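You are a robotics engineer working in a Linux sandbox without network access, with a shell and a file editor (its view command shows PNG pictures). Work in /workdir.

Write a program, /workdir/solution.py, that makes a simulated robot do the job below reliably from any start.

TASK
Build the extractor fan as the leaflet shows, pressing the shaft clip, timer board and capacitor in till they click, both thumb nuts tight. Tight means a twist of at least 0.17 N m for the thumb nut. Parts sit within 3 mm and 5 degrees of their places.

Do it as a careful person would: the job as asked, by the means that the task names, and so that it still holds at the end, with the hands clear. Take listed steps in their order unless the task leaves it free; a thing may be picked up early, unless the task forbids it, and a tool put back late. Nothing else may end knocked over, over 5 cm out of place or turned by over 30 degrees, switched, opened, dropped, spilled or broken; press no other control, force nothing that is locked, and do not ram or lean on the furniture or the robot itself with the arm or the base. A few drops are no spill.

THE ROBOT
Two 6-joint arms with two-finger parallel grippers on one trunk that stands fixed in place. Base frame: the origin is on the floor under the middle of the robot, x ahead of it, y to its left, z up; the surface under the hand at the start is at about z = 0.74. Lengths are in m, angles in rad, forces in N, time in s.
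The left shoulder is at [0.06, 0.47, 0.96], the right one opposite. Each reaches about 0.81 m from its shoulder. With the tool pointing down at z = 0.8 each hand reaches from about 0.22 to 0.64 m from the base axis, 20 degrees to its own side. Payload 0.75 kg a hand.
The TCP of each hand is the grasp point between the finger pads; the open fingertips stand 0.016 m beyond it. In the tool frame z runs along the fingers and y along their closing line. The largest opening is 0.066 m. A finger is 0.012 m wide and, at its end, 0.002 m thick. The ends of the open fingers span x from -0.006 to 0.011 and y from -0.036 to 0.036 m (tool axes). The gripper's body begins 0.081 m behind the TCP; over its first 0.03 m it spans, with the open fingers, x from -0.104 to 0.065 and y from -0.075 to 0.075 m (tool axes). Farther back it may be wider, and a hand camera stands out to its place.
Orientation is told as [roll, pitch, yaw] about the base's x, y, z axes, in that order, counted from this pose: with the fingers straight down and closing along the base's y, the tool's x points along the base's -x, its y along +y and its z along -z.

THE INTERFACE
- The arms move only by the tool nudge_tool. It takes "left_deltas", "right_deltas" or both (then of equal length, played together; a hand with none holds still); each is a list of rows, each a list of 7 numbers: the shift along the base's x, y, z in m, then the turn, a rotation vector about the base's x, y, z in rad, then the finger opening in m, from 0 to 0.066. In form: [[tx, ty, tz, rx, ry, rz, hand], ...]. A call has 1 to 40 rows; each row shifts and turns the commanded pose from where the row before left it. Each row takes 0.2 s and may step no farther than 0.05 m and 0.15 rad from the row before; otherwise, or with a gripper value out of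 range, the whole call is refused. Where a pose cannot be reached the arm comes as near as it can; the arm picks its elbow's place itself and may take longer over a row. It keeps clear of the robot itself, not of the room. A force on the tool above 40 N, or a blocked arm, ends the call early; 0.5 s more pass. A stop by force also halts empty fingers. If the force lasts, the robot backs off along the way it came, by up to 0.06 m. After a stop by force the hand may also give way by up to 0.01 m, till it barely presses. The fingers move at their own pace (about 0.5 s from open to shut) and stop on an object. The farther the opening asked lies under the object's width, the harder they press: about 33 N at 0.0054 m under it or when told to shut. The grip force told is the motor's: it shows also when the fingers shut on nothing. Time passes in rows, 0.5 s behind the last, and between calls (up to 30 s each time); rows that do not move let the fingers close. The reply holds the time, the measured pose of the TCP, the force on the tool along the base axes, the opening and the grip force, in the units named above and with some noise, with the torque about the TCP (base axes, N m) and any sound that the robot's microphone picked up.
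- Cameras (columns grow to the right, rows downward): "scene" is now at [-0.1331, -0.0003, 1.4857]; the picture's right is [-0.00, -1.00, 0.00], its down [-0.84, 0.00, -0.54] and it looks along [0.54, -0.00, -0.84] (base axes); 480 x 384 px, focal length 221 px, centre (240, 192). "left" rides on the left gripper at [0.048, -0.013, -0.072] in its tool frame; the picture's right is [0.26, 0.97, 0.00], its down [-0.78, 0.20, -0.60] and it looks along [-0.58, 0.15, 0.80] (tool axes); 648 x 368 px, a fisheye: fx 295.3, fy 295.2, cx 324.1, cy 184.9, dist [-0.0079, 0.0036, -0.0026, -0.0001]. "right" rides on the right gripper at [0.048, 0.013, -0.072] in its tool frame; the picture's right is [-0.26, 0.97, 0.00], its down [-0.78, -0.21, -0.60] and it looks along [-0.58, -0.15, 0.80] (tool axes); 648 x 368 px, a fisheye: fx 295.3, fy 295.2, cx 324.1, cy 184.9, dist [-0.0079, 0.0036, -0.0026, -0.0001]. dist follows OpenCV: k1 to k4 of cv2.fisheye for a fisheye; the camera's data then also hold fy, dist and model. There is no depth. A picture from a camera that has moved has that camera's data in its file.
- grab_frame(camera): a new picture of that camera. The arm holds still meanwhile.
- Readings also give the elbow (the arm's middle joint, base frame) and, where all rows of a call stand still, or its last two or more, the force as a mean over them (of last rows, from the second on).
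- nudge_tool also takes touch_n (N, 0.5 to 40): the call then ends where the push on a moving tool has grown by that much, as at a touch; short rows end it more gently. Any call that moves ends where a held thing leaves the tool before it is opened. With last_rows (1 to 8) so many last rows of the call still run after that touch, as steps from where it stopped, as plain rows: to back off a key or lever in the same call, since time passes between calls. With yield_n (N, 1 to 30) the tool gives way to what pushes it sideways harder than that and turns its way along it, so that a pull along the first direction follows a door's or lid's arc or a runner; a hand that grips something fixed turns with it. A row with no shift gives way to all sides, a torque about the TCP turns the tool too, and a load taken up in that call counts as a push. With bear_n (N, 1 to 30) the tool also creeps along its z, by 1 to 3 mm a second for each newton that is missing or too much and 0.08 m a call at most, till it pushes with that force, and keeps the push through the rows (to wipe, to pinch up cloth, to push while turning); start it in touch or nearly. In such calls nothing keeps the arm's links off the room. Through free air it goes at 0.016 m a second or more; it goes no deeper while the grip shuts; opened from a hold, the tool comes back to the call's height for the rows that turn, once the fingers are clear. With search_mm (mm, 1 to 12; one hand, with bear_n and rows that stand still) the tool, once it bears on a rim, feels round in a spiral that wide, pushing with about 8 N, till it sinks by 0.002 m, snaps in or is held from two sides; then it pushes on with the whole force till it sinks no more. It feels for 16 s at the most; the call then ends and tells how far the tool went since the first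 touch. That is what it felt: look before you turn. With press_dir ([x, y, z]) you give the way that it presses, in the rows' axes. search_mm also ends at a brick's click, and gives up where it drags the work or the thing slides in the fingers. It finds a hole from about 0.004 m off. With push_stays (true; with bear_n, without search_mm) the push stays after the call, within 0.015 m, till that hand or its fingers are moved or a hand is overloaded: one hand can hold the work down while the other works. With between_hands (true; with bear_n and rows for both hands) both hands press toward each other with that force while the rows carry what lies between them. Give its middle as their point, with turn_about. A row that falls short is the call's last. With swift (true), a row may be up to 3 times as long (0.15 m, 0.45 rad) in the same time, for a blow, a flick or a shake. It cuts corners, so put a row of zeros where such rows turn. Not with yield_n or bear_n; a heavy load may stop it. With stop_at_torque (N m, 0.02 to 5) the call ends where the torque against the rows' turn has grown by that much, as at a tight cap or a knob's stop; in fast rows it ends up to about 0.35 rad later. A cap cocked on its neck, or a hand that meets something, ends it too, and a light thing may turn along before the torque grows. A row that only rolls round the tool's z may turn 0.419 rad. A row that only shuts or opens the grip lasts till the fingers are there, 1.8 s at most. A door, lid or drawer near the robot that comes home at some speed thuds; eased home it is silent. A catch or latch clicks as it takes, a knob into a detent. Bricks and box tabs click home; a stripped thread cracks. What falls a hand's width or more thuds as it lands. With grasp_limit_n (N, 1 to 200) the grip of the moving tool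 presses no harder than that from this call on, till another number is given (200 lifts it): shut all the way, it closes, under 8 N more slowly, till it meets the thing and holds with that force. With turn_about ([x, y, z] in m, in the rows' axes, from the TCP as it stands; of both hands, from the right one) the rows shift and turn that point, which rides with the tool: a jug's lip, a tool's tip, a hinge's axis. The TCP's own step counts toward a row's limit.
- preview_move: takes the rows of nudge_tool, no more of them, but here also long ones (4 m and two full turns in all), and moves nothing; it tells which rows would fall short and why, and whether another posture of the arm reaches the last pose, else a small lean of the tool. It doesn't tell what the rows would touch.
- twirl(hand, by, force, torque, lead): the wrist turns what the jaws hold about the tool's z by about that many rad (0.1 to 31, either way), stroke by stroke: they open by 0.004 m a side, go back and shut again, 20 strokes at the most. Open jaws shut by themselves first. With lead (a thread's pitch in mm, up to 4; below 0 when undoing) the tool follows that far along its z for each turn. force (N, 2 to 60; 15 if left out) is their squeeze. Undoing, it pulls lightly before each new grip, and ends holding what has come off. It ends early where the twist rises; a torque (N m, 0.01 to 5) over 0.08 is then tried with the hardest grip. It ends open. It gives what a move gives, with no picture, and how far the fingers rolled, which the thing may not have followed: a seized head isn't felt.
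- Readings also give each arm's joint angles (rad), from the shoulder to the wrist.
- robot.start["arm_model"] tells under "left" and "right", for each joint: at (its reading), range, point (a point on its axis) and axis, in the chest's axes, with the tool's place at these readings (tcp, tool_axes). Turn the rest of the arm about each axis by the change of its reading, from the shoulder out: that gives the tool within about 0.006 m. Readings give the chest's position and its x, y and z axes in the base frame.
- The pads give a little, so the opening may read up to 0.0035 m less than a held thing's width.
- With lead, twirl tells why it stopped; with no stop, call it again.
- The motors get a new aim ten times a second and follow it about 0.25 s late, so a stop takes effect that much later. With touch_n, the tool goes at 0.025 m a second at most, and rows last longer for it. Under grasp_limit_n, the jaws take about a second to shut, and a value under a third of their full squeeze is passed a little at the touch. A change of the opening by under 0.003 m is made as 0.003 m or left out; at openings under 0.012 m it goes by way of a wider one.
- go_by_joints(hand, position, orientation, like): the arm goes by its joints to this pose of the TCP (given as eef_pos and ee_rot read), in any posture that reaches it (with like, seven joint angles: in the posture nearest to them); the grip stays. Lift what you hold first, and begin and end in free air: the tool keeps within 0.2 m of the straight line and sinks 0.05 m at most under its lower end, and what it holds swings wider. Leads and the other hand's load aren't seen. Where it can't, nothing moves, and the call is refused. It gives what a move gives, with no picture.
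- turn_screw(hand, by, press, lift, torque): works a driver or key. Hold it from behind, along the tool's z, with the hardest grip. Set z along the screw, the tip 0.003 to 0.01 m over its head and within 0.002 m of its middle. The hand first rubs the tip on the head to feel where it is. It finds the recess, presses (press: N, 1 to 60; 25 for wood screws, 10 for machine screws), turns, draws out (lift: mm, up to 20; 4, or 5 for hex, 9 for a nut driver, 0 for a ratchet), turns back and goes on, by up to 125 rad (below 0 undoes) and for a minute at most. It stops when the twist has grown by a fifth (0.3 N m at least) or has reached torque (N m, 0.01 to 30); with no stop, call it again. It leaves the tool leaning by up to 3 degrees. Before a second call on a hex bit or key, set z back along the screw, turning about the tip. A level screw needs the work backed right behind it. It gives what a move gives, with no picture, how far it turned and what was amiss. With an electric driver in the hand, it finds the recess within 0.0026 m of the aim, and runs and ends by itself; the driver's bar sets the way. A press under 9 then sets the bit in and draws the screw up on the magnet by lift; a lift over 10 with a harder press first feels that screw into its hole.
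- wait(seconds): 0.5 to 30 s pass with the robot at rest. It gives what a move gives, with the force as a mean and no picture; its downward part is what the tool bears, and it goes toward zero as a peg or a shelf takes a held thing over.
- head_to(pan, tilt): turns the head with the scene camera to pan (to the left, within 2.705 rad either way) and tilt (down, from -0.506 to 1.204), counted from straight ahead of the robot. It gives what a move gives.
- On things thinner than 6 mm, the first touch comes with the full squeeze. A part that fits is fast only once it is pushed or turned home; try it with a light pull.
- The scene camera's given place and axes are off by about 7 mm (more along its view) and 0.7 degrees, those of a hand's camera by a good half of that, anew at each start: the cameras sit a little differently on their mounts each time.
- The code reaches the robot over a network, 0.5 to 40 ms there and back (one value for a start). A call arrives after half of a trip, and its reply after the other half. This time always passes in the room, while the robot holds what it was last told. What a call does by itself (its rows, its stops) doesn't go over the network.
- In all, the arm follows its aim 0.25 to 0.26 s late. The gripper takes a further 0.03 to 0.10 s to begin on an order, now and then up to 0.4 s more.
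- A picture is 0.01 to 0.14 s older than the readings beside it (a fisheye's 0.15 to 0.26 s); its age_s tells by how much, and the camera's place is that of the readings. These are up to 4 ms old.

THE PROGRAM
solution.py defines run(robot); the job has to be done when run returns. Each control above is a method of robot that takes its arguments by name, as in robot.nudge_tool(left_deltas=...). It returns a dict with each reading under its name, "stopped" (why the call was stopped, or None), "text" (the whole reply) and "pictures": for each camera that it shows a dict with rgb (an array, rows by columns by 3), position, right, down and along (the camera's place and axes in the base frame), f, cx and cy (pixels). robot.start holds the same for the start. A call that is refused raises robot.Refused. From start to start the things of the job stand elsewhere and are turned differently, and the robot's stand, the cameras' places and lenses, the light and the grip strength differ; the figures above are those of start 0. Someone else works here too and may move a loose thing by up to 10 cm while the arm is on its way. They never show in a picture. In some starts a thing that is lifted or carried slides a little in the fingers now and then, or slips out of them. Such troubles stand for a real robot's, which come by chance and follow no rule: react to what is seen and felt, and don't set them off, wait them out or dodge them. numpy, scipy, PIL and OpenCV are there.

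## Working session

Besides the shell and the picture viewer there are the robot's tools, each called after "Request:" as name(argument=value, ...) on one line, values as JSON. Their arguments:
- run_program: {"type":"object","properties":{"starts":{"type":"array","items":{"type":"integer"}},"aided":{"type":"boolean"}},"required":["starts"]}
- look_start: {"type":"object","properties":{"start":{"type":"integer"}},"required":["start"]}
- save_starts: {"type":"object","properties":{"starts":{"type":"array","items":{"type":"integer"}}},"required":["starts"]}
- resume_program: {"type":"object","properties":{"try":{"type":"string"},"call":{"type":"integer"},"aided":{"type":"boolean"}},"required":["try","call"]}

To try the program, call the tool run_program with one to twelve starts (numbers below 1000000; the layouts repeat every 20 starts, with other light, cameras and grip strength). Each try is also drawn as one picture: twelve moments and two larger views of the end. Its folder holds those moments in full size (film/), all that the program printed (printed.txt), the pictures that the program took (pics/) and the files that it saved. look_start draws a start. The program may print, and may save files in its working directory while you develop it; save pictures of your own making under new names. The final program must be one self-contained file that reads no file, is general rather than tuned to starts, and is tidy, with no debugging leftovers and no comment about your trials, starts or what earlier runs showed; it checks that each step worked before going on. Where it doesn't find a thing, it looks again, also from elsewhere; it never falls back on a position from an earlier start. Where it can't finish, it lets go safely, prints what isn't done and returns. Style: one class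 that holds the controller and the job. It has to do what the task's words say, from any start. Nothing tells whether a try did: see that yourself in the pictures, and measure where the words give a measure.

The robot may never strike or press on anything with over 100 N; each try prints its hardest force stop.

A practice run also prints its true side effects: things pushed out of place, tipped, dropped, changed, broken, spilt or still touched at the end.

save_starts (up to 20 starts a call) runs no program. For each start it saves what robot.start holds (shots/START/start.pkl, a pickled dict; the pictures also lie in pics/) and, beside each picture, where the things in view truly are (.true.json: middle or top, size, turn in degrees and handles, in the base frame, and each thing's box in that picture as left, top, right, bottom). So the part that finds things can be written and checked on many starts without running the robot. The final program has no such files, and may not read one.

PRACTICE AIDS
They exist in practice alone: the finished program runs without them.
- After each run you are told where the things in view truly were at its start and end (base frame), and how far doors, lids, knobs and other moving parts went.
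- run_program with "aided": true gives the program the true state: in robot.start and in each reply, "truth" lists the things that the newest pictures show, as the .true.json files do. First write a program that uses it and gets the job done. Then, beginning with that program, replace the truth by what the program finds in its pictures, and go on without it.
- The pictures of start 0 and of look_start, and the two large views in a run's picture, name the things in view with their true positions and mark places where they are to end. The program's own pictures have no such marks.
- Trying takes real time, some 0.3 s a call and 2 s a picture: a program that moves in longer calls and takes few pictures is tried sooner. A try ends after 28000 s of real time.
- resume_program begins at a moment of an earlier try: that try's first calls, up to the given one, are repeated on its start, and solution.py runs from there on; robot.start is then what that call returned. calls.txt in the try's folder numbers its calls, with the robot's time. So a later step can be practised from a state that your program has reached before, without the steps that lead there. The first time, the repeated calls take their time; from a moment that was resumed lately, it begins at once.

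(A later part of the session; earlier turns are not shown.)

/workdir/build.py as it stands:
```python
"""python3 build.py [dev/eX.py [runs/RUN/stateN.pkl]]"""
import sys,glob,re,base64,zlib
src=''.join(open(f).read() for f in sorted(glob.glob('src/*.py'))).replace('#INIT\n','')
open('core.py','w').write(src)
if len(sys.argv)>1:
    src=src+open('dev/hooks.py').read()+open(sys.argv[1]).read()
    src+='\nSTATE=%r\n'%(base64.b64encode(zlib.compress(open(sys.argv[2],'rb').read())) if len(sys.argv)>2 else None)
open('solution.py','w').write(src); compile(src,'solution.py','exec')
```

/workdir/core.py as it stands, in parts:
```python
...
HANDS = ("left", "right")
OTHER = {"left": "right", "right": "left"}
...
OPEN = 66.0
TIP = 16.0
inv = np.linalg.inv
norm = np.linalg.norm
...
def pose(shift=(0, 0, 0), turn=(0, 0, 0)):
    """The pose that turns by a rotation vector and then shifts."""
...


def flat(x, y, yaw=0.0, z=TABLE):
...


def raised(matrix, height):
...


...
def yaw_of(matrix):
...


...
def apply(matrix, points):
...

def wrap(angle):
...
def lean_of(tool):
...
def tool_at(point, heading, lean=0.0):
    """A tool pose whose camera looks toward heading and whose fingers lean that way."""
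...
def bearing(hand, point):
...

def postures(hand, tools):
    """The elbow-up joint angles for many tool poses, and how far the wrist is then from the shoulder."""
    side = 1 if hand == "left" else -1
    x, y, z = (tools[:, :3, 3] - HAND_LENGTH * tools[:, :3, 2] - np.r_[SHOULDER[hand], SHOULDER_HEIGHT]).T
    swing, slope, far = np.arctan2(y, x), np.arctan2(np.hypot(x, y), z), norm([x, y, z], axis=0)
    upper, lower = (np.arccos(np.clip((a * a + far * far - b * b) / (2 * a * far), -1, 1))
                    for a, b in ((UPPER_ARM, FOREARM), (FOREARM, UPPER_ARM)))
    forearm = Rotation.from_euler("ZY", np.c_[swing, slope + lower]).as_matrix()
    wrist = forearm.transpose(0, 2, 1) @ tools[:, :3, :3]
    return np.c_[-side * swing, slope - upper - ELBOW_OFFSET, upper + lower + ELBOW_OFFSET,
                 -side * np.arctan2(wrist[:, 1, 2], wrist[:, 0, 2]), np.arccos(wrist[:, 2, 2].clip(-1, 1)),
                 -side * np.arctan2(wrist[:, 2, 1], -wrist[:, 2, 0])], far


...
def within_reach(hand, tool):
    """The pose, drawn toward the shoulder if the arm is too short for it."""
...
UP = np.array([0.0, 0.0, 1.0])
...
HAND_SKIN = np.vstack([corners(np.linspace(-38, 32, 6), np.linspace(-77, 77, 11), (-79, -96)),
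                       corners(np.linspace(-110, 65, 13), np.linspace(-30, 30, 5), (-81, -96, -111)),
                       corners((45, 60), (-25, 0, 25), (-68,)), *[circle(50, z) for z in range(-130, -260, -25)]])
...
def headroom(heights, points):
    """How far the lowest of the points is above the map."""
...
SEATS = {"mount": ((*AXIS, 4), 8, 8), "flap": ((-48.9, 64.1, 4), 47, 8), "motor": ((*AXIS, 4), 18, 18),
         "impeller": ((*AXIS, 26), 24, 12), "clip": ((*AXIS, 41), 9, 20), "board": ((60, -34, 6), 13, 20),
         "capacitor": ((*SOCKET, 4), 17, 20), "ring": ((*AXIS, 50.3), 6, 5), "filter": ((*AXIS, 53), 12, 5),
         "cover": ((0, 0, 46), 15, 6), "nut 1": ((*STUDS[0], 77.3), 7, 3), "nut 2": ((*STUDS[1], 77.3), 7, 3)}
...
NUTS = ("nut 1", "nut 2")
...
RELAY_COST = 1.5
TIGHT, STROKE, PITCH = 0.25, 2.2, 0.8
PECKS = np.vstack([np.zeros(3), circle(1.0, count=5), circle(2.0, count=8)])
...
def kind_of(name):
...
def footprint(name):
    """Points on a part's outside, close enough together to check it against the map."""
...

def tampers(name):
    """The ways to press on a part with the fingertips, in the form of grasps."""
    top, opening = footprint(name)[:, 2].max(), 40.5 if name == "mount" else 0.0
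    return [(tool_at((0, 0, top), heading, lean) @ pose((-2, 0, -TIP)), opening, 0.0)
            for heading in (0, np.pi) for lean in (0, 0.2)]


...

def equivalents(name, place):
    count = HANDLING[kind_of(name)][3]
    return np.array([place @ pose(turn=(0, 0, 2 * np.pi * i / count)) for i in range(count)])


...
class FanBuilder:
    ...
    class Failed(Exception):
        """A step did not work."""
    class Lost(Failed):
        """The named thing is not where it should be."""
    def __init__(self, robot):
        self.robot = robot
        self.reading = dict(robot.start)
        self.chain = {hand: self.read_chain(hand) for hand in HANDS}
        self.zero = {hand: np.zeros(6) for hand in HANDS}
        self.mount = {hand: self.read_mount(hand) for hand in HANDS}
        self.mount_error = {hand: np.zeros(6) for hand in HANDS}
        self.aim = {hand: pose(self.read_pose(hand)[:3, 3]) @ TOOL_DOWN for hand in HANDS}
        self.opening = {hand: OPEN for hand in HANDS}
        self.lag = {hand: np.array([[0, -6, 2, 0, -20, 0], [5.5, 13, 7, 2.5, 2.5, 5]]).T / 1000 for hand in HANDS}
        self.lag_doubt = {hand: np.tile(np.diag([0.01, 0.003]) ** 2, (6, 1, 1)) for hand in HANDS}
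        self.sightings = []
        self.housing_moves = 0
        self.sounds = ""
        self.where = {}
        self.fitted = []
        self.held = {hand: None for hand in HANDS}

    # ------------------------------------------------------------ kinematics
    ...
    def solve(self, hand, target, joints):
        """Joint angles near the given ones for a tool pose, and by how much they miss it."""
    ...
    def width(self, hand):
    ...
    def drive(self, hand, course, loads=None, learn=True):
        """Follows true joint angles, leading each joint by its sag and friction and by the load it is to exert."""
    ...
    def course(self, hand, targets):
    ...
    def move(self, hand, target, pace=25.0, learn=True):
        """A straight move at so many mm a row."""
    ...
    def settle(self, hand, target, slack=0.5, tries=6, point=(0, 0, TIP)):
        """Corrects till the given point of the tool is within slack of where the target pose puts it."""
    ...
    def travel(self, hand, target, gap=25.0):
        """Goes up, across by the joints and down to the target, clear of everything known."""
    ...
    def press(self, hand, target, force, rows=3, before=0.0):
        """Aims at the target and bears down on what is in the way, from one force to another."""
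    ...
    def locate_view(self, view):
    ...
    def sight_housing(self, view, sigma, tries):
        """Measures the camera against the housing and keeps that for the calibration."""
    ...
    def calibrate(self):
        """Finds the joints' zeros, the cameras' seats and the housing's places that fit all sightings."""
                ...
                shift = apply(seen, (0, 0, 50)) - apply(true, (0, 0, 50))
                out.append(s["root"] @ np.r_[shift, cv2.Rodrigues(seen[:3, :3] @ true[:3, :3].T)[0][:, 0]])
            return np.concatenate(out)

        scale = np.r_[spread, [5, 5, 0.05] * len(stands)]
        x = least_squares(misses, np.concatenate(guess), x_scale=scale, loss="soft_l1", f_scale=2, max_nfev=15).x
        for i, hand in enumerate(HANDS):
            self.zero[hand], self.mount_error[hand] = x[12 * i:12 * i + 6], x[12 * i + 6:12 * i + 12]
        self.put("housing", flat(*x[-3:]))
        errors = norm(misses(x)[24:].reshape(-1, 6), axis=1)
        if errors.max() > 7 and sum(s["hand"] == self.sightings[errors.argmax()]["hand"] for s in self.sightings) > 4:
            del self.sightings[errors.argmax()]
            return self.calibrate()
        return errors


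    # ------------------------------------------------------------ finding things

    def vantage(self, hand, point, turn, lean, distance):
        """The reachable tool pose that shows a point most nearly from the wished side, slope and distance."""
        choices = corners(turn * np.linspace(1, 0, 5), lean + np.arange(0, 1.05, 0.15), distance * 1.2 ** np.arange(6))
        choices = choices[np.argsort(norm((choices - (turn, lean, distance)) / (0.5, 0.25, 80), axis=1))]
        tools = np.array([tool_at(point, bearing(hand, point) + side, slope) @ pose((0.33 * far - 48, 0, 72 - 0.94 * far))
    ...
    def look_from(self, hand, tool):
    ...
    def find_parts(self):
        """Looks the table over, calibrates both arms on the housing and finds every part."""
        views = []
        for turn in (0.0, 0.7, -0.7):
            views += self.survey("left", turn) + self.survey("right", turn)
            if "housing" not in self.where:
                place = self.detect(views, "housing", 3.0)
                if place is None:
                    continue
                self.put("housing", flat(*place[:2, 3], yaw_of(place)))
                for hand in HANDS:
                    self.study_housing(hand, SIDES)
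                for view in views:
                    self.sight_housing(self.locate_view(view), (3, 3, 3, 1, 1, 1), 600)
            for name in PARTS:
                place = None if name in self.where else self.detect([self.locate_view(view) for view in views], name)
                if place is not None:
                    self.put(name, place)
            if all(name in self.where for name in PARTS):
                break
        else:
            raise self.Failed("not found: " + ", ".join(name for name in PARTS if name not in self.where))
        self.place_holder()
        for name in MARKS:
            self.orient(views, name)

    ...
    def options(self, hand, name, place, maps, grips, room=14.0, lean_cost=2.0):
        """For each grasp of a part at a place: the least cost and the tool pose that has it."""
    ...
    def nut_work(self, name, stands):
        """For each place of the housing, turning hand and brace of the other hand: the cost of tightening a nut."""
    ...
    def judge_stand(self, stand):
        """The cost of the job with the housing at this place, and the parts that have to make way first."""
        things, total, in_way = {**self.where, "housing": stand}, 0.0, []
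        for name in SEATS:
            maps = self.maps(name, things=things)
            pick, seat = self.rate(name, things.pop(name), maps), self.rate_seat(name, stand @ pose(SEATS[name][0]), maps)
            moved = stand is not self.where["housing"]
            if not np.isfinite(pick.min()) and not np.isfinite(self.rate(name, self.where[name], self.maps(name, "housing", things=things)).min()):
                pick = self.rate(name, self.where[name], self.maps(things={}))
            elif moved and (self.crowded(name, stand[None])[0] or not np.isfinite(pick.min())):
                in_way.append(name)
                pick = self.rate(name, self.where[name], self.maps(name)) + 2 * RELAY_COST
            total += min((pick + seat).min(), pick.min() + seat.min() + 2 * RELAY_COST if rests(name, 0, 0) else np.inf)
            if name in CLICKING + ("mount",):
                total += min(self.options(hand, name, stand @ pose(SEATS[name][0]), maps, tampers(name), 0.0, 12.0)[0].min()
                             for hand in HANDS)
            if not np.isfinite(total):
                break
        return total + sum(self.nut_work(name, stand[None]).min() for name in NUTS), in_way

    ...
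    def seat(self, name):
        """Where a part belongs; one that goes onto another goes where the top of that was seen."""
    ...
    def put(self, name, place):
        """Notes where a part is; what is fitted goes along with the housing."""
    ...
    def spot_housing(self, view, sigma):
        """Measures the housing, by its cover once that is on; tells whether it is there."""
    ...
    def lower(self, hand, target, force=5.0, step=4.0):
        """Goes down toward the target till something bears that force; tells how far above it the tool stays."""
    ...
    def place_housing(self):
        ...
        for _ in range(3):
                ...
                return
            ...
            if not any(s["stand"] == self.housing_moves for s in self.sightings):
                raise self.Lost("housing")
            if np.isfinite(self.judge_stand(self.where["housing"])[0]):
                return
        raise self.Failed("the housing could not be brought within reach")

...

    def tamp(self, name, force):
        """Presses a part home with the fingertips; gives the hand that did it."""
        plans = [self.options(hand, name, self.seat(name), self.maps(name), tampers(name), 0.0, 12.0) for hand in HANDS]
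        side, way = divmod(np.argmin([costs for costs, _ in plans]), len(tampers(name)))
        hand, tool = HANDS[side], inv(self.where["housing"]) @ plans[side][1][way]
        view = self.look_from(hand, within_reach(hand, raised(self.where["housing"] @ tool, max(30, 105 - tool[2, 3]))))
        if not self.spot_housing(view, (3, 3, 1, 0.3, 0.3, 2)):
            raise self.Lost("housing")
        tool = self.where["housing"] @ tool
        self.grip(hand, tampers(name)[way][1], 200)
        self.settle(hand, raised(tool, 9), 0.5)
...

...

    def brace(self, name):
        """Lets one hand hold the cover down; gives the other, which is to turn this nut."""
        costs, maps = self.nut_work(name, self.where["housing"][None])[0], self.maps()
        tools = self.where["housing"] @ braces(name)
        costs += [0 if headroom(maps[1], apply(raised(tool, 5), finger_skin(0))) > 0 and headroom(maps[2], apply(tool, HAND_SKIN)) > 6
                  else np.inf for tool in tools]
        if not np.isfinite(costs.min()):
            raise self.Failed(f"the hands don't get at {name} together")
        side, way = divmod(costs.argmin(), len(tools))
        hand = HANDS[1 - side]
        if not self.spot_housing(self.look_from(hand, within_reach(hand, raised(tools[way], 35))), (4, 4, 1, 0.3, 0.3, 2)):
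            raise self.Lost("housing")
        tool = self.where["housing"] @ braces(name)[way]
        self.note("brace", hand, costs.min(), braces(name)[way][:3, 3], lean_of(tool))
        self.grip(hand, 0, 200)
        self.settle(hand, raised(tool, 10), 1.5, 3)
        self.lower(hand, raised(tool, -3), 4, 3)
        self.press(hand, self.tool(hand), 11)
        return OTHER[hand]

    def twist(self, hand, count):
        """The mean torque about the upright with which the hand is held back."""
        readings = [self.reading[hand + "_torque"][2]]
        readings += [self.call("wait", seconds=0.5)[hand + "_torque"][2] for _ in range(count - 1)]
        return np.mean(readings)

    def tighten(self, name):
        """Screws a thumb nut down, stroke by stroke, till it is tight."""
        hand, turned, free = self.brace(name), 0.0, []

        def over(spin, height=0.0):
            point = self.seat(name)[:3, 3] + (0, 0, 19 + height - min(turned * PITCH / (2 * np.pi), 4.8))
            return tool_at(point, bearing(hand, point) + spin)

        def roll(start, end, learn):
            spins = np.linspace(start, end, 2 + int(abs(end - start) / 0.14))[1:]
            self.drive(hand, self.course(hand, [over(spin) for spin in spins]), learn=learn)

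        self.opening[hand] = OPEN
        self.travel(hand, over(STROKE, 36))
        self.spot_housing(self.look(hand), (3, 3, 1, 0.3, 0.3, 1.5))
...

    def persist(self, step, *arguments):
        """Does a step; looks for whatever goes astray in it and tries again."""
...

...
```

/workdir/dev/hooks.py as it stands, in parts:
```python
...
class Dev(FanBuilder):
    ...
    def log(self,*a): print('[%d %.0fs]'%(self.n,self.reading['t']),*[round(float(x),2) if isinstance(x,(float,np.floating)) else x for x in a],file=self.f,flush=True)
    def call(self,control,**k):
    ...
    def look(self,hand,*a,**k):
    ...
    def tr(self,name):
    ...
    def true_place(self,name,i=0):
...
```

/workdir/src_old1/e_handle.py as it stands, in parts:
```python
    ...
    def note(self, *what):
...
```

View /workdir/pics/m.png

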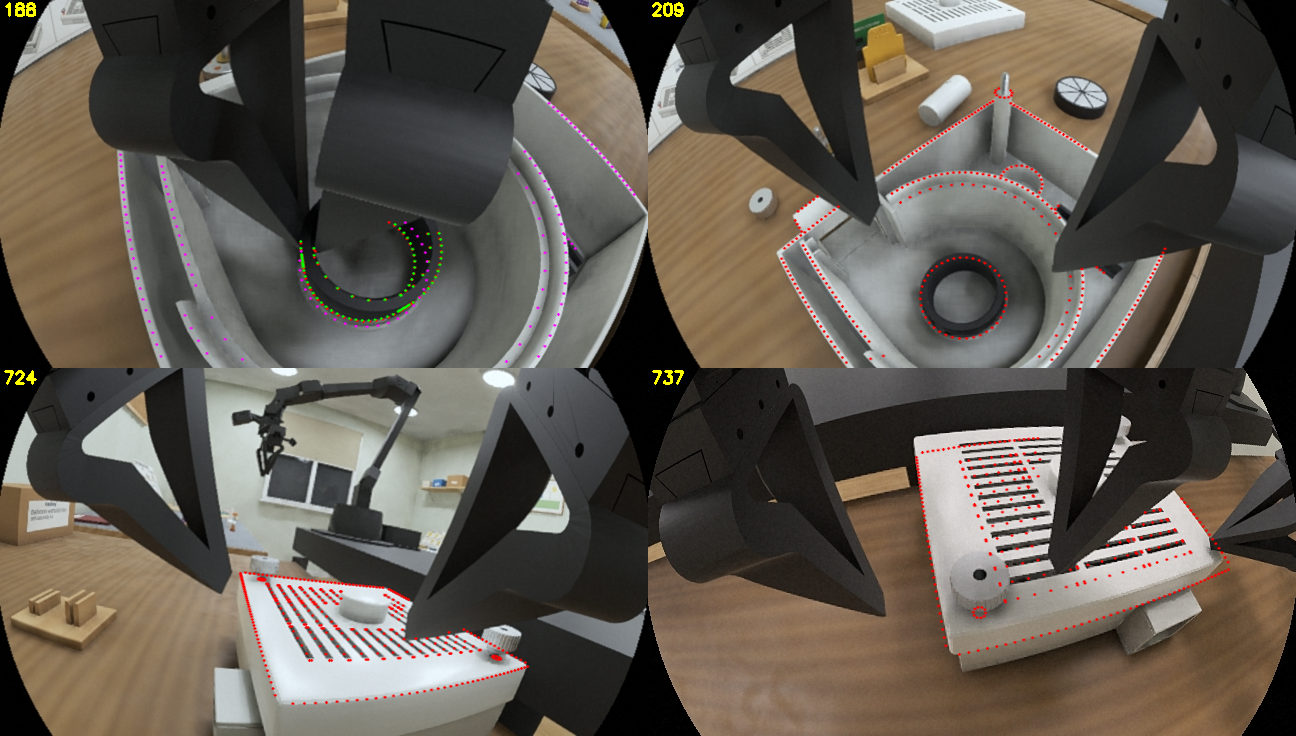

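```bash
cd /workdir && python3 - <<'E'
import re
def sub(f,a,b,cnt=1):
    s=open(f).read(); assert s.count(a)>=1,(f,a); open(f,'w').write(s.replace(a,b) if cnt==0 else s.replace(a,b,cnt))
def cut(f,start,end,new):
    s=open(f).read(); i=s.index(start); j=s.index(end,i); open(f,'w').write(s[:i]+new+s[j:])
open('ed.py','w').write('''def sub(f,a,b,cnt=1):
    f='src/'+f+'.py' if '/' not in f else f
    s=open(f).read(); assert s.count(a)>=1,(f,a); open(f,'w').write(s.replace(a,b) if cnt==0 else s.replace(a,b,cnt))
def cut(f,start,end,new):
    f='src/'+f+'.py' if '/' not in f else f
    s=open(f).read(); i=s.index(start); j=s.index(end,i+1) if end else len(s); open(f,'w').write(s[:i]+new+s[j:])
''')
from ed import *
cut('d_robot','        self.put("housing", flat(*x[-3:]))',None,'''        self.put("housing", flat(*x[-3:]))
        return norm(misses(x)[24:].reshape(-1, 6), axis=1)

    def weed_sightings(self):
        """Drops the sightings that don't agree with the others."""
        while self.sightings:
            errors = self.calibrate()
            worst = self.sightings[errors.argmax()]
            if errors.max() < 7 or sum(s["hand"] == worst["hand"] and s["stand"] == worst["stand"] for s in self.sightings) < 4:
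                self.note("calibrated", errors, *[np.r_[self.zero[h] * 1000, self.mount_error[h][:3]] for h in HANDS])
                return
            del self.sightings[errors.argmax()]

''')
sub('dd_survey','''                    self.sight_housing(self.locate_view(view), (3, 3, 3, 1, 1, 1), 600)
''','''                    self.sight_housing(self.locate_view(view), (3, 3, 3, 1, 1, 1), 600)
                self.weed_sightings()
''')
sub('f_job','''                raise self.Lost("housing")
            if np.isfinite(self.judge''','''                raise self.Lost("housing")
            self.weed_sightings()
            if np.isfinite(self.judge''')
cut('cc_parts','def tampers','def equivalents','''def tampers(name, away=0.0):
    """The ways to press on a fitted part with the shut fingertips, as grasps of the housing.

    The mount is pressed on its wall, at the angle away from its middle."""
    x, y, z = SEATS[name][0]
    radius, headings = {"mount": (21, (away, away + np.pi)), "board": (0, (0, np.pi))}.get(name, (0, np.arange(12) * np.pi / 6))
    top = x + radius * np.cos(away), y + radius * np.sin(away), z + footprint(name)[:, 2].max()
    return [(tool_at(top, heading, lean) @ pose((-2, 0, -TIP)), 0.0, 0.0) for heading in headings for lean in (0, 0.2)]


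@cache
def braces(name):
    """Tool poses in the housing's frame that bear on the other nut, out of the way of a hand that turns this one."""
    x, y, z = SEATS[name][0]
    tools = [tool_at((-x, -y, z + 14), heading, lean) @ pose((-2, 0, -TIP))
             for heading in np.arange(24) * np.pi / 12 for lean in (0.2, 0.4, 0.6, 0.8)]
    return np.array([tool for tool in tools if norm(apply(tool, HAND_SKIN)[:, :2] - (x, y), axis=1).min() > 132])


''')
sub('de_plan','''self.options(hand, name, stand @ pose(SEATS[name][0]), maps, tampers(name), 0.0, 12.0)[0].min()
                             for hand in HANDS)''','''self.options(hand, "housing", stand, maps, tampers(name), 0.0, 12.0)[0].min() for hand in HANDS)''')
cut('f_job','    def tamp(','        view = self.look_from','''    def tamp(self, name, force):
        """Presses a part home with the fingertips; gives the hand that did it."""
        ways = tampers(name, yaw_of(inv(self.where["housing"]) @ self.where[name]) - np.pi / 2)
        plans = [self.options(hand, "housing", self.where["housing"], self.maps(name), ways, 0.0, 12.0)[0] for hand in HANDS]
        side, way = divmod(np.argmin(plans), len(ways))
        hand, tool = HANDS[side], ways[way][0]
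''')
sub('f_job','self.grip(hand, tampers(name)[way][1], 200)','self.grip(hand, 0, 200)')
cut('f_job','    def brace(','    def persist','''    def brace(self, name):
        """Lets one hand hold the fan down by the other nut; gives the hand that is to turn this one."""
        costs, maps = self.nut_work(name, self.where["housing"][None])[0], self.maps(*NUTS)
        tools = self.where["housing"] @ braces(name)
        costs += [0 if headroom(maps[2], apply(tool, HAND_SKIN)) > 12 else np.inf for tool in tools]
        if not np.isfinite(costs.min()):
            raise self.Failed(f"the hands don't get at {name} together")
        side, way = divmod(costs.argmin(), len(tools))
        hand = HANDS[1 - side]
        if not self.spot_housing(self.look_from(hand, within_reach(hand, raised(tools[way], 30))), (4, 4, 3, 0.3, 0.3, 2)):
            raise self.Lost("housing")
        tool = self.where["housing"] @ braces(name)[way]
        self.note("brace", hand, costs.min(), lean_of(tool))
        self.grip(hand, 0, 200)
        self.settle(hand, raised(tool, 7), 1.0, 4)
        self.lower(hand, raised(tool, -9), 4, 3)
        self.press(hand, self.tool(hand), 11)
        return OTHER[hand]

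    def twist(self, hand, count):
        """The mean torque about the upright with which the hand is held back."""
        readings = [self.reading[hand + "_torque"][2]]
        readings += [self.call("wait", seconds=0.5)[hand + "_torque"][2] for _ in range(count - 1)]
        return np.mean(readings)

    def roll(self, hand, point, start, end, push=0.0):
        """Rolls the upright tool about a point from one spin to another."""
        spins = np.linspace(start, end, 2 + int(abs(end - start) / 0.14))[1:]
        self.drive(hand, self.course(hand, [upright(hand, point, spin) for spin in spins]),
                   [np.array([0, 0, -push, 0, 0, 0])] * len(spins), learn=not push)

    def sight_nut(self, hand, name):
        """Looks at the cover from above a nut; gives the point at which the tool takes the nut."""
        point = self.seat(name)[:3, 3] + (0, 0, 19)
        inward = self.where["housing"][:2, 3] - point[:2]
        spin = np.clip(wrap(np.arctan2(inward[1], inward[0]) - bearing(hand, point)), -STROKE, STROKE)
        self.opening[hand] = OPEN
        self.travel(hand, upright(hand, point + 36 * UP, spin))
        if not self.spot_housing(self.look(hand), (3, 3, 3, 0.3, 0.3, 1.5)):
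            raise self.Lost("housing")
        point = self.seat(name)[:3, 3] + (0, 0, 19)
        self.opening[hand] = 38.0
        self.roll(hand, point + 20 * UP, spin, STROKE)
        self.settle(hand, upright(hand, point + 14 * UP, STROKE), 1.0, 3)
        return point

    def tighten(self, name):
        """Screws a thumb nut down, stroke by stroke, till it is tight."""
        hand = self.brace(name)
        point, turned, net, free = self.sight_nut(hand, name), 0.0, 0.0, []
        while net < TIGHT and turned < LIMIT:
            self.settle(hand, upright(hand, point, STROKE), 0.5, 4)
            if self.grip(hand, 0, 200) < 15:
                raise self.Failed(f"{name} is not on its stud")
            spin, grips = STROKE, [self.tool(hand)]
            while net < TIGHT and spin > 0.01 - STROKE and self.width(hand) > 15:
                step = min(np.clip((TIGHT + 0.02 - net) / 0.25, 0.15, 1.1 if net < 0.08 else 0.3), spin + STROKE)
                point[2] -= step * PITCH / (2 * np.pi) * (turned < 38)
                self.roll(hand, point, spin, spin - step, 3.0)
                spin, turned = spin - step, turned + step
                grips.append(self.tool(hand))
                twist = self.twist(hand, 1 if net < 0.06 else 4)
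                net = twist - np.median(free or [twist])
                free += [twist] * (len(free) < 12)
                self.note("turn", name, turned, spin, twist, net, self.width(hand), self.reading[hand + "_mean force"], self.tool(hand)[:3, 3] - point)
            self.grip(hand, 38)
            self.note("centre", centred(point, grips) - point)
            point = centred(point, grips)
            if net < TIGHT:
                self.roll(hand, point, spin, STROKE)
        for each in (hand, OTHER[hand]):
            self.move(each, within_reach(each, raised(self.tool(each), 40)), 8)
        if net < TIGHT:
            raise self.Failed(f"{name} does not get tight")

''')
sub('cc_parts','TIGHT, STROKE, PITCH = 0.25, 2.2, 0.8','TIGHT, STROKE, PITCH, LIMIT = 0.25, 2.2, 0.8, 70')
sub('a_geom','def postures(','''def upright(hand, point, spin):
    return tool_at(point, bearing(hand, point) + spin)


def centred(point, tools):
    """The point, moved to the upright axis that lay midway between the fingers at all these tool poses."""
    across = np.array([tool[:2, 1] for tool in tools])
    misses = [tool[:2, 1] @ (apply(tool, (0, 0, 10)) - point)[:2] for tool in tools]
    return point + np.r_[np.linalg.solve(across.T @ across + 0.3 * np.eye(2), across.T @ misses), 0]


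def postures(''')
E
cat > dev/e9.py <<'E'
def true_rel(b,n):
    if b.tr(kind_of(n)) and b.tr('housing'):
        for c,yaw,tilt in b.tr(kind_of(n)): b.log('TRUE',n,apply(inv(b.true_place('housing')),c),round(yaw-b.tr('housing')[0][1]),tilt,'H',b.tr('housing')[0][:2])
def experiment(b):
    global TIGHT,LIMIT
    TIGHT,LIMIT=0.9,48
    grip=b.grip
    def g(hand,o,*a):
        r=grip(hand,o,*a)
        if o==38: b.call('grab_frame',camera='scene'); true_rel(b,'nut 1'); true_rel(b,'cover')
        return r
    b.grip=g
    for n in NUTS:
        try: b.tighten(n)
        except b.Failed as e: b.log('FAILED',e)
E
ls runs/019_start0/*.pkl; python3 build.py dev/e9.py runs/019_start0/state722.pkl
```

```text
runs/019_start0/state0.pkl
runs/019_start0/state169.pkl
runs/019_start0/state228.pkl
runs/019_start0/state293.pkl
runs/019_start0/state342.pkl
runs/019_start0/state383.pkl
runs/019_start0/state423.pkl
runs/019_start0/state465.pkl
runs/019_start0/state526.pkl
runs/019_start0/state565.pkl
runs/019_start0/state606.pkl
runs/019_start0/state62.pkl
runs/019_start0/state650.pkl
runs/019_start0/state685.pkl
runs/019_start0/state722.pkl
runs/019_start0/views.pkl
```

Request:
resume_program(try="019_start0", call=722, aided=true)

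```text
start 0: the program ran to its end; ended at 1631 s after 220 calls; force stops 0; side effects: none; picture: runs/020_start0/film.png
truly, at the start (base frame, m): fan housing middle [0.628, 0.126, 0.782], turned 81.0 degrees; draught flap middle [0.514, -0.051, 0.781], turned -96.0 degrees; rubber motor mount middle [0.423, 0.221, 0.748], turned -94.0 degrees; fan motor middle [0.38, 0.08, 0.763], turned 76.0 degrees; blue impeller middle [0.449, 0.456, 0.75], turned -55.0 degrees; grey inlet ring middle [0.617, 0.58, 0.747], turned -163.0 degrees; round lint filter middle [0.344, -0.171, 0.747], turned 98.0 degrees; grille cover middle [0.612, -0.231, 0.76], turned -12.0 degrees; red shaft clip middle [0.434, 0.374, 0.746], turned -164.0 degrees; timer board middle [0.555, -0.055, 0.779], turned 174.0 degrees; capacitor middle [0.43, -0.06, 0.752], turned 105.0 degrees; thumb nut middle [0.507, 0.338, 0.747], turned -108.0 degrees; thumb nut middle [0.453, 0.126, 0.747], turned 91.0 degrees; small slotted holder middle [0.536, -0.053, 0.756], turned -96.0 degrees
truly, at the end (base frame, m): fan housing middle [0.306, -0.112, 0.782], turned 17.0 degrees; draught flap middle [0.244, -0.077, 0.775], turned 17.0 degrees; grey inlet ring middle [0.288, -0.13, 0.797], turned -131.0 degrees; round lint filter middle [0.288, -0.131, 0.8], turned -96.0 degrees; grille cover middle [0.31, -0.123, 0.806], turned -163.0 degrees; timer board middle [0.382, -0.137, 0.775], turned 17.0 degrees; capacitor middle [0.359, -0.081, 0.771], turned -17.0 degrees; thumb nut middle [0.255, -0.203, 0.824], turned -63.0 degrees; thumb nut middle [0.364, -0.044, 0.819], turned 71.0 degrees; small slotted holder middle [0.587, -0.092, 0.756], turned -115.0 degrees
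```

```bash
cd /workdir && grep -vE "\] (lower|bear)" runs/020_start0/out.txt | cut -c1-150 | awk 'NR<22 || NR>62'
```

```text
[724 1252s] spot cover [ 0.33  0.02 -0.85] [ 0.38 -0.03  0.08] found 273 match 0.82
[724 1252s] brace left 0.13 0.39
[734 1268s] spot cover [-1.08  6.35  3.43] [-0.59  0.15 -0.28] found 268 match 0.84
[742 1280s] turn nut 1 1.1 1.1 0.05 0.0 21.9 [-0.8, -2.83, 0.24] [ 0.09 -2.15 -0.83]
[743 1283s] turn nut 1 2.2 0.0 0.06 0.01 21.9 [-2.51, -3.33, -3.79] [-0.85 -1.79 -0.46]
[744 1286s] turn nut 1 3.3 -1.1 0.05 -0.0 21.9 [-2.17, -0.8, -3.89] [-2.67 -1.79 -0.03]
[745 1288s] turn nut 1 4.4 -2.2 0.07 0.02 21.9 [-0.88, -0.96, -4.14] [-3.17 -1.74  0.28]
[747 1290s] TRUE nut 1 [-74.77 -59.82  84.  ] -73 0 H (array([299.,  28., 782.]), -91.0)
[747 1290s] TRUE nut 1 [75.17 59.82 83.  ] -84 0 H (array([299.,  28., 782.]), -91.0)
[747 1290s] TRUE cover [ 0.21 -0.5  66.  ] 180 0 H (array([299.,  28., 782.]), -91.0)
[747 1290s] centre [-1.41 -1.66  0.  ]
[754 1306s] turn nut 1 5.5 1.1 0.03 -0.03 21.9 [-0.26, 2.18, -0.62] [-0.33 -0.72 -1.36]
[755 1308s] turn nut 1 6.6 0.0 0.04 -0.01 21.9 [-1.28, -0.48, -3.81] [-2.55 -1.72 -0.89]
[756 1311s] turn nut 1 7.7 -1.1 0.06 0.01 21.9 [-2.54, -1.88, -4.9] [-3.61 -1.94  0.39]
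[757 1314s] turn nut 1 8.8 -2.2 0.09 0.04 21.9 [-1.02, -0.33, -3.96] [-2.83 -1.6   0.74]
[759 1315s] TRUE nut 1 [-74.55 -60.15  84.  ] -76 0 H (array([298.,  27., 782.]), -92.0)
[759 1315s] TRUE nut 1 [74.31 61.12 83.  ] 24 0 H (array([298.,  27., 782.]), -92.0)
[759 1315s] TRUE cover [-0.58 -0.53 66.  ] 181 0 H (array([298.,  27., 782.]), -92.0)
[759 1315s] centre [-1.73 -1.02  0.  ]
[766 1331s] turn nut 1 9.9 1.1 0.06 0.0 21.7 [-2.12, -2.04, -1.36] [-0.73 -1.07 -1.39]
[767 1334s] turn nut 1 11.0 0.0 0.03 -0.03 21.7 [-1.99, -1.96, -0.94] [-1.13 -1.04 -1.27]
[826 1460s] turn nut 1 35.2 -2.2 0.03 -0.03 21.7 [-1.02, 0.5, -3.94] [-5.51  0.37  0.95]
[828 1462s] TRUE nut 1 [-74.97 -59.73  84.  ] -82 0 H (array([292.,  23., 782.]), -96.0)
[828 1462s] TRUE nut 1 [74.28 60.53 79.  ] -45 0 H (array([292.,  23., 782.]), -96.0)
[828 1462s] TRUE cover [ 0.16  0.46 67.  ] 181 0 H (array([292.,  23., 782.]), -96.0)
[828 1462s] centre [-2.02 -1.19  0.  ]
[835 1478s] turn nut 1 36.3 1.1 0.03 -0.03 21.7 [-3.0, -4.6, 6.71] [ 1.1  -1.71  0.37]
[836 1480s] turn nut 1 37.4 0.0 0.03 -0.03 21.9 [-3.1, -3.97, 7.23] [-0.79 -0.86  0.21]
[837 1483s] turn nut 1 38.5 -1.1 0.41 0.35 19.2 [-3.46, 0.76, -2.91] [-8.37  0.71  0.47]
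[841 1488s] turn nut 1 38.8 -1.4 0.33 0.27 19.2 [-3.66, -0.4, -2.59] [-10.47   1.35   0.31]
[842 1489s]   !! nudge_tool stopped in row 4 (right hand): the held thing left the tool; the commanded pose is now the measured one ['stopped in row 4
[845 1492s] turn nut 1 39.1 -1.7 -0.01 -0.07 0.0 [0.33, 0.83, -0.07] [-10.77   5.25   2.47]
[847 1493s] TRUE nut 1 [-75.2  -59.92  84.  ] -81 0 H (array([297.,  22., 782.]), -94.0)
[847 1493s] TRUE nut 1 [75.88 58.91 79.  ] 139 0 H (array([297.,  22., 782.]), -94.0)
[847 1493s] TRUE cover [-0.16 -0.54 66.  ] 180 0 H (array([297.,  22., 782.]), -94.0)
[847 1493s] centre [-1.06 -1.4   0.  ]
[854 1508s] turn nut 1 40.2 1.1 0.08 0.02 22.2 [0.04, -1.05, 2.37] [-2.09  2.16 -1.95]
[855 1511s] turn nut 1 41.3 0.0 0.3 0.24 21.9 [0.72, 2.86, 0.15] [-5.95  1.51 -1.89]
[859 1516s] turn nut 1 41.6 -0.3 0.19 0.13 21.9 [-0.19, 0.69, -0.08] [-6.96  1.68 -1.72]
[863 1520s] turn nut 1 41.9 -0.6 0.16 0.1 21.9 [1.16, 2.23, 0.23] [-5.65  2.33 -2.01]
[867 1525s] turn nut 1 42.2 -0.9 0.17 0.11 21.9 [-0.1, 1.0, 0.07] [-5.43  2.81 -2.01]
[871 1530s] turn nut 1 42.5 -1.2 0.13 0.07 21.9 [1.57, 3.1, -0.19] [-4.87  3.75 -1.83]
[875 1535s] turn nut 1 43.5 -2.2 0.21 0.15 21.9 [1.78, 2.74, 0.04] [-2.63  2.71 -1.95]
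[877 1536s] TRUE nut 1 [-73.87 -60.62  84.  ] -80 0 H (array([ 371., -127.,  782.]), 84.0)
[877 1536s] TRUE nut 1 [75.28 60.64 79.  ] -222 0 H (array([ 371., -127.,  782.]), 84.0)
[877 1536s] TRUE cover [ 0.16  0.46 66.  ] -179 0 H (array([ 371., -127.,  782.]), 84.0)
[877 1536s] centre [-3.45  2.84  0.  ]
[887 1555s] turn nut 1 43.8 1.9 0.18 0.12 22.1 [-0.97, -2.29, -3.96] [-2.1  -1.06 -0.46]
[891 1559s] turn nut 1 44.1 1.6 0.15 0.09 22.1 [-0.79, -1.81, -3.43] [-1.83 -1.27 -0.19]
[895 1564s] turn nut 1 44.4 1.3 0.15 0.1 22.1 [0.23, -0.59, -3.66] [-1.22 -1.98 -0.09]
[899 1569s] turn nut 1 44.7 1.0 0.15 0.1 22.1 [1.02, -1.15, -4.36] [-0.45 -3.11  0.06]
[903 1573s] turn nut 1 45.0 0.7 0.14 0.08 22.1 [0.46, -2.09, -0.08] [-0.22 -2.86 -0.28]
[907 1578s] turn nut 1 45.3 0.4 0.2 0.14 22.1 [1.98, 0.23, -1.23] [ 0.11 -2.85 -0.35]
[911 1582s] turn nut 1 45.6 0.1 0.21 0.15 22.1 [2.31, -0.08, -1.21] [ 0.5  -3.41 -0.52]
[915 1587s] turn nut 1 45.9 -0.2 0.23 0.17 22.1 [2.94, 1.01, -0.72] [ 0.64 -3.2  -0.78]
[919 1592s] turn nut 1 46.2 -0.5 0.19 0.13 22.8 [2.36, 0.55, 0.11] [ 1.48 -3.28 -0.94]
[923 1596s] turn nut 1 46.5 -0.8 0.13 0.07 22.1 [1.68, 0.43, -0.06] [ 1.9  -3.01 -0.96]
[927 1602s] turn nut 1 47.6 -1.9 0.13 0.07 18.1 [2.16, 1.77, -0.65] [-0.11  0.41 -0.82]
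[931 1607s] turn nut 1 47.9 -2.2 0.05 -0.01 13.9 [2.25, 0.72, -0.04] [ 3.53 -0.21 -0.7 ]
[933 1608s] TRUE nut 1 [-75.03 -60.86  84.  ] -80 0 H (array([ 284., -135.,  782.]), 18.0)
[933 1608s] TRUE nut 1 [74.58 59.82 79.  ] 54 0 H (array([ 284., -135.,  782.]), 18.0)
[933 1608s] TRUE cover [-0.55  0.11 66.  ] -180 0 H (array([ 284., -135.,  782.]), 18.0)
[933 1608s] centre [ 0.85 -2.25  0.  ]
[939 1622s] FAILED nut 1 is not on its stud
[942 1631s] spot cover [ 0.71 -1.26 -2.64] [ 0.03 -0.01  0.51] found 45 match 0.15
[942 1631s] FAILED housing
[942 1631s] cpu 3.06
```

View /workdir/runs/020_start0/film.png

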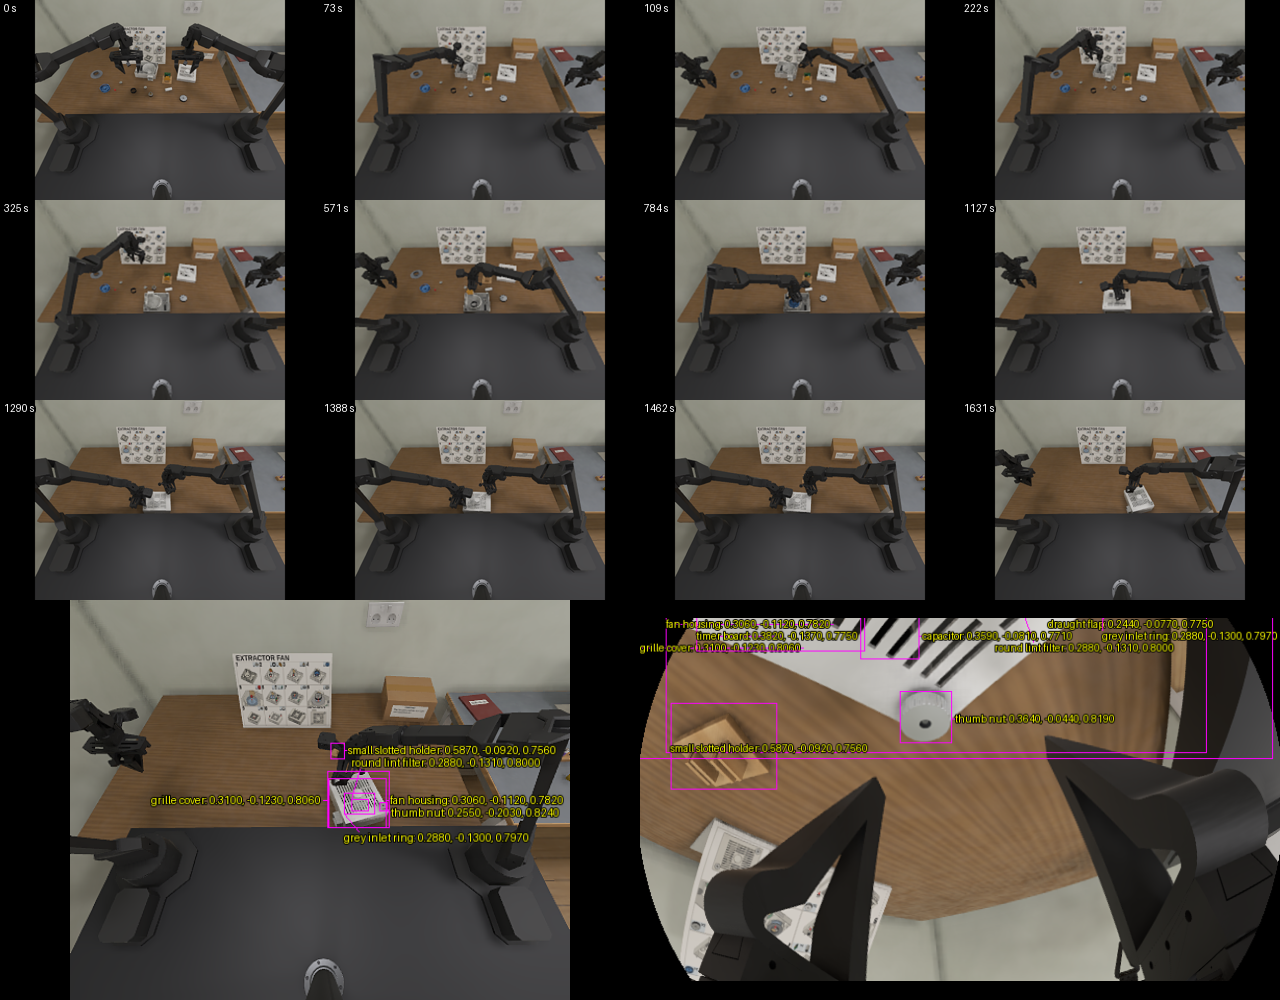

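```bash
cd /workdir && python3 - <<'E'
from ed import *
cut('a_geom','def centred(','def postures(','')
cut('f_job','    def twist(','    def persist','''    def twist(self, hand, count):
        """The mean torque about the upright with which the hand is held back."""
        readings = [self.reading[hand + "_torque"][2]]
        readings += [self.call("wait", seconds=0.5)[hand + "_torque"][2] for _ in range(count - 1)]
        return np.mean(readings)

    def roll(self, hand, point, start, end, learn=False):
        """Rolls the upright tool about a point from one spin to another; tells whether nothing stopped it."""
        spins = np.linspace(start, end, 2 + int(abs(end - start) / 0.14))[1:]
        return self.drive(hand, self.course(hand, [upright(hand, point, spin) for spin in spins]), learn=learn)

    def sight_nut(self, hand, name):
        """Looks at the cover from above a nut; gives the point at which the tool takes the nut."""
        point = self.seat(name)[:3, 3]
        inward = self.where["housing"][:2, 3] - point[:2]
        spin = np.clip(wrap(np.arctan2(inward[1], inward[0]) - bearing(hand, point)), -STROKE, STROKE)
        self.opening[hand] = OPEN
        self.travel(hand, upright(hand, point + 55 * UP, spin))
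        if not self.spot_housing(self.look(hand), (4, 4, 3, 0.3, 0.3, 1.5)):
            raise self.Lost("housing")
        self.opening[hand] = 38.0
        self.roll(hand, point + 45 * UP, spin, STROKE + 0.5, True)
        return self.seat(name)[:3, 3] + 14.5 * UP

    def screw(self, hand, name):
        """Turns a nut, stroke by stroke, till it is tight or starts to slip; gives the most twist that it took."""
        point = middle = self.sight_nut(hand, name)
        self.roll(hand, point + 18 * UP, STROKE + 0.5, STROKE)
        idle, most = self.twist(hand, 10), 0.0
        self.note("idle", idle)
        while self.turned[name] < 70:
            self.settle(hand, upright(hand, middle, STROKE), 0.6, 4)
            spin, width = STROKE, self.grip(hand, 0, 200)
            while spin > 0.01 - STROKE:
                step = min(1.1 if self.turned[name] < 32 and most < 0.08 else 0.3 if most < 0.12 else 0.15, spin + STROKE)
                if width < 19 or not self.roll(hand, point, spin, spin - step) or self.width(hand) < width - 1.5:
                    return most
                spin, self.turned[name] = spin - step, self.turned[name] + step
                twist = self.twist(hand, 1) - idle
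                most = max(most, self.twist(hand, 5) - idle if twist > 0.1 else 0.0)
                self.note("turn", name, self.turned[name], spin, twist, most, self.width(hand), self.tool(hand)[:3, 3] - point, self.reading[OTHER[hand] + "_mean force"])
                if most > TIGHT:
                    return most
            middle = np.r_[apply(self.tool(hand), (0, 0, 8))[:2], point[2]]
            self.grip(hand, 38)
            self.roll(hand, middle, spin, STROKE, True)
        return most

    def tighten(self, name):
        """Screws a thumb nut tight while the other hand holds the fan."""
        for _ in range(4):
            hand = self.brace(name)
            try:
                twist = self.screw(hand, name)
            finally:
                self.grip(hand, 38)
                for each in (hand, OTHER[hand]):
                    self.move(each, within_reach(each, raised(self.tool(each), 40)), 8)
            self.note("tightened", name, twist)
            if twist > TIGHT - 0.035:
                return
        raise self.Failed(f"{name} does not get tight")

''')
sub('cc_parts','TIGHT, STROKE, PITCH, LIMIT = 0.25, 2.2, 0.8, 70','TIGHT, STROKE = 0.24, 2.2')
sub('d_robot','        self.fitted = []\n','        self.fitted = []\n        self.turned = dict.fromkeys(NUTS, 0.0)\n')
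sub('dev/e9.py','''    global TIGHT,LIMIT
    TIGHT,LIMIT=0.9,48
''','''    b.turned=dict.fromkeys(NUTS,0.)
''')
sub('dev/e9.py',"; true_rel(b,'cover')","")
E
python3 build.py dev/e9.py runs/019_start0/state722.pkl
```

```text
(no output)
```

Request:
resume_program(try="019_start0", call=722, aided=true)

```text
start 0: the program ran to its end; ended at 1853 s after 343 calls; force stops 0; side effects: none; picture: runs/021_start0/film.png
truly, at the start (base frame, m): fan housing middle [0.628, 0.126, 0.782], turned 81.0 degrees; draught flap middle [0.514, -0.051, 0.781], turned -96.0 degrees; rubber motor mount middle [0.423, 0.221, 0.748], turned -94.0 degrees; fan motor middle [0.38, 0.08, 0.763], turned 76.0 degrees; blue impeller middle [0.449, 0.456, 0.75], turned -55.0 degrees; grey inlet ring middle [0.617, 0.58, 0.747], turned -163.0 degrees; round lint filter middle [0.344, -0.171, 0.747], turned 98.0 degrees; grille cover middle [0.612, -0.231, 0.76], turned -12.0 degrees; red shaft clip middle [0.434, 0.374, 0.746], turned -164.0 degrees; timer board middle [0.555, -0.055, 0.779], turned 174.0 degrees; capacitor middle [0.43, -0.06, 0.752], turned 105.0 degrees; thumb nut middle [0.507, 0.338, 0.747], turned -108.0 degrees; thumb nut middle [0.453, 0.126, 0.747], turned 91.0 degrees; small slotted holder middle [0.536, -0.053, 0.756], turned -96.0 degrees
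truly, at the end (base frame, m): fan housing middle [0.304, 0.028, 0.782], turned -88.0 degrees; draught flap middle [0.355, 0.078, 0.775], turned -88.0 degrees; grey inlet ring middle [0.291, 0.05, 0.797], turned 124.0 degrees; round lint filter middle [0.291, 0.05, 0.8], turned 158.0 degrees; grille cover middle [0.292, 0.028, 0.806], turned 92.0 degrees; timer board middle [0.261, -0.039, 0.775], turned -88.0 degrees; capacitor middle [0.32, -0.031, 0.771], turned -122.0 degrees; thumb nut middle [0.23, 0.1, 0.819], turned 180.0 degrees; thumb nut middle [0.355, -0.045, 0.819], turned 61.0 degrees; small slotted holder middle [0.54, -0.054, 0.756], turned -96.0 degrees
```

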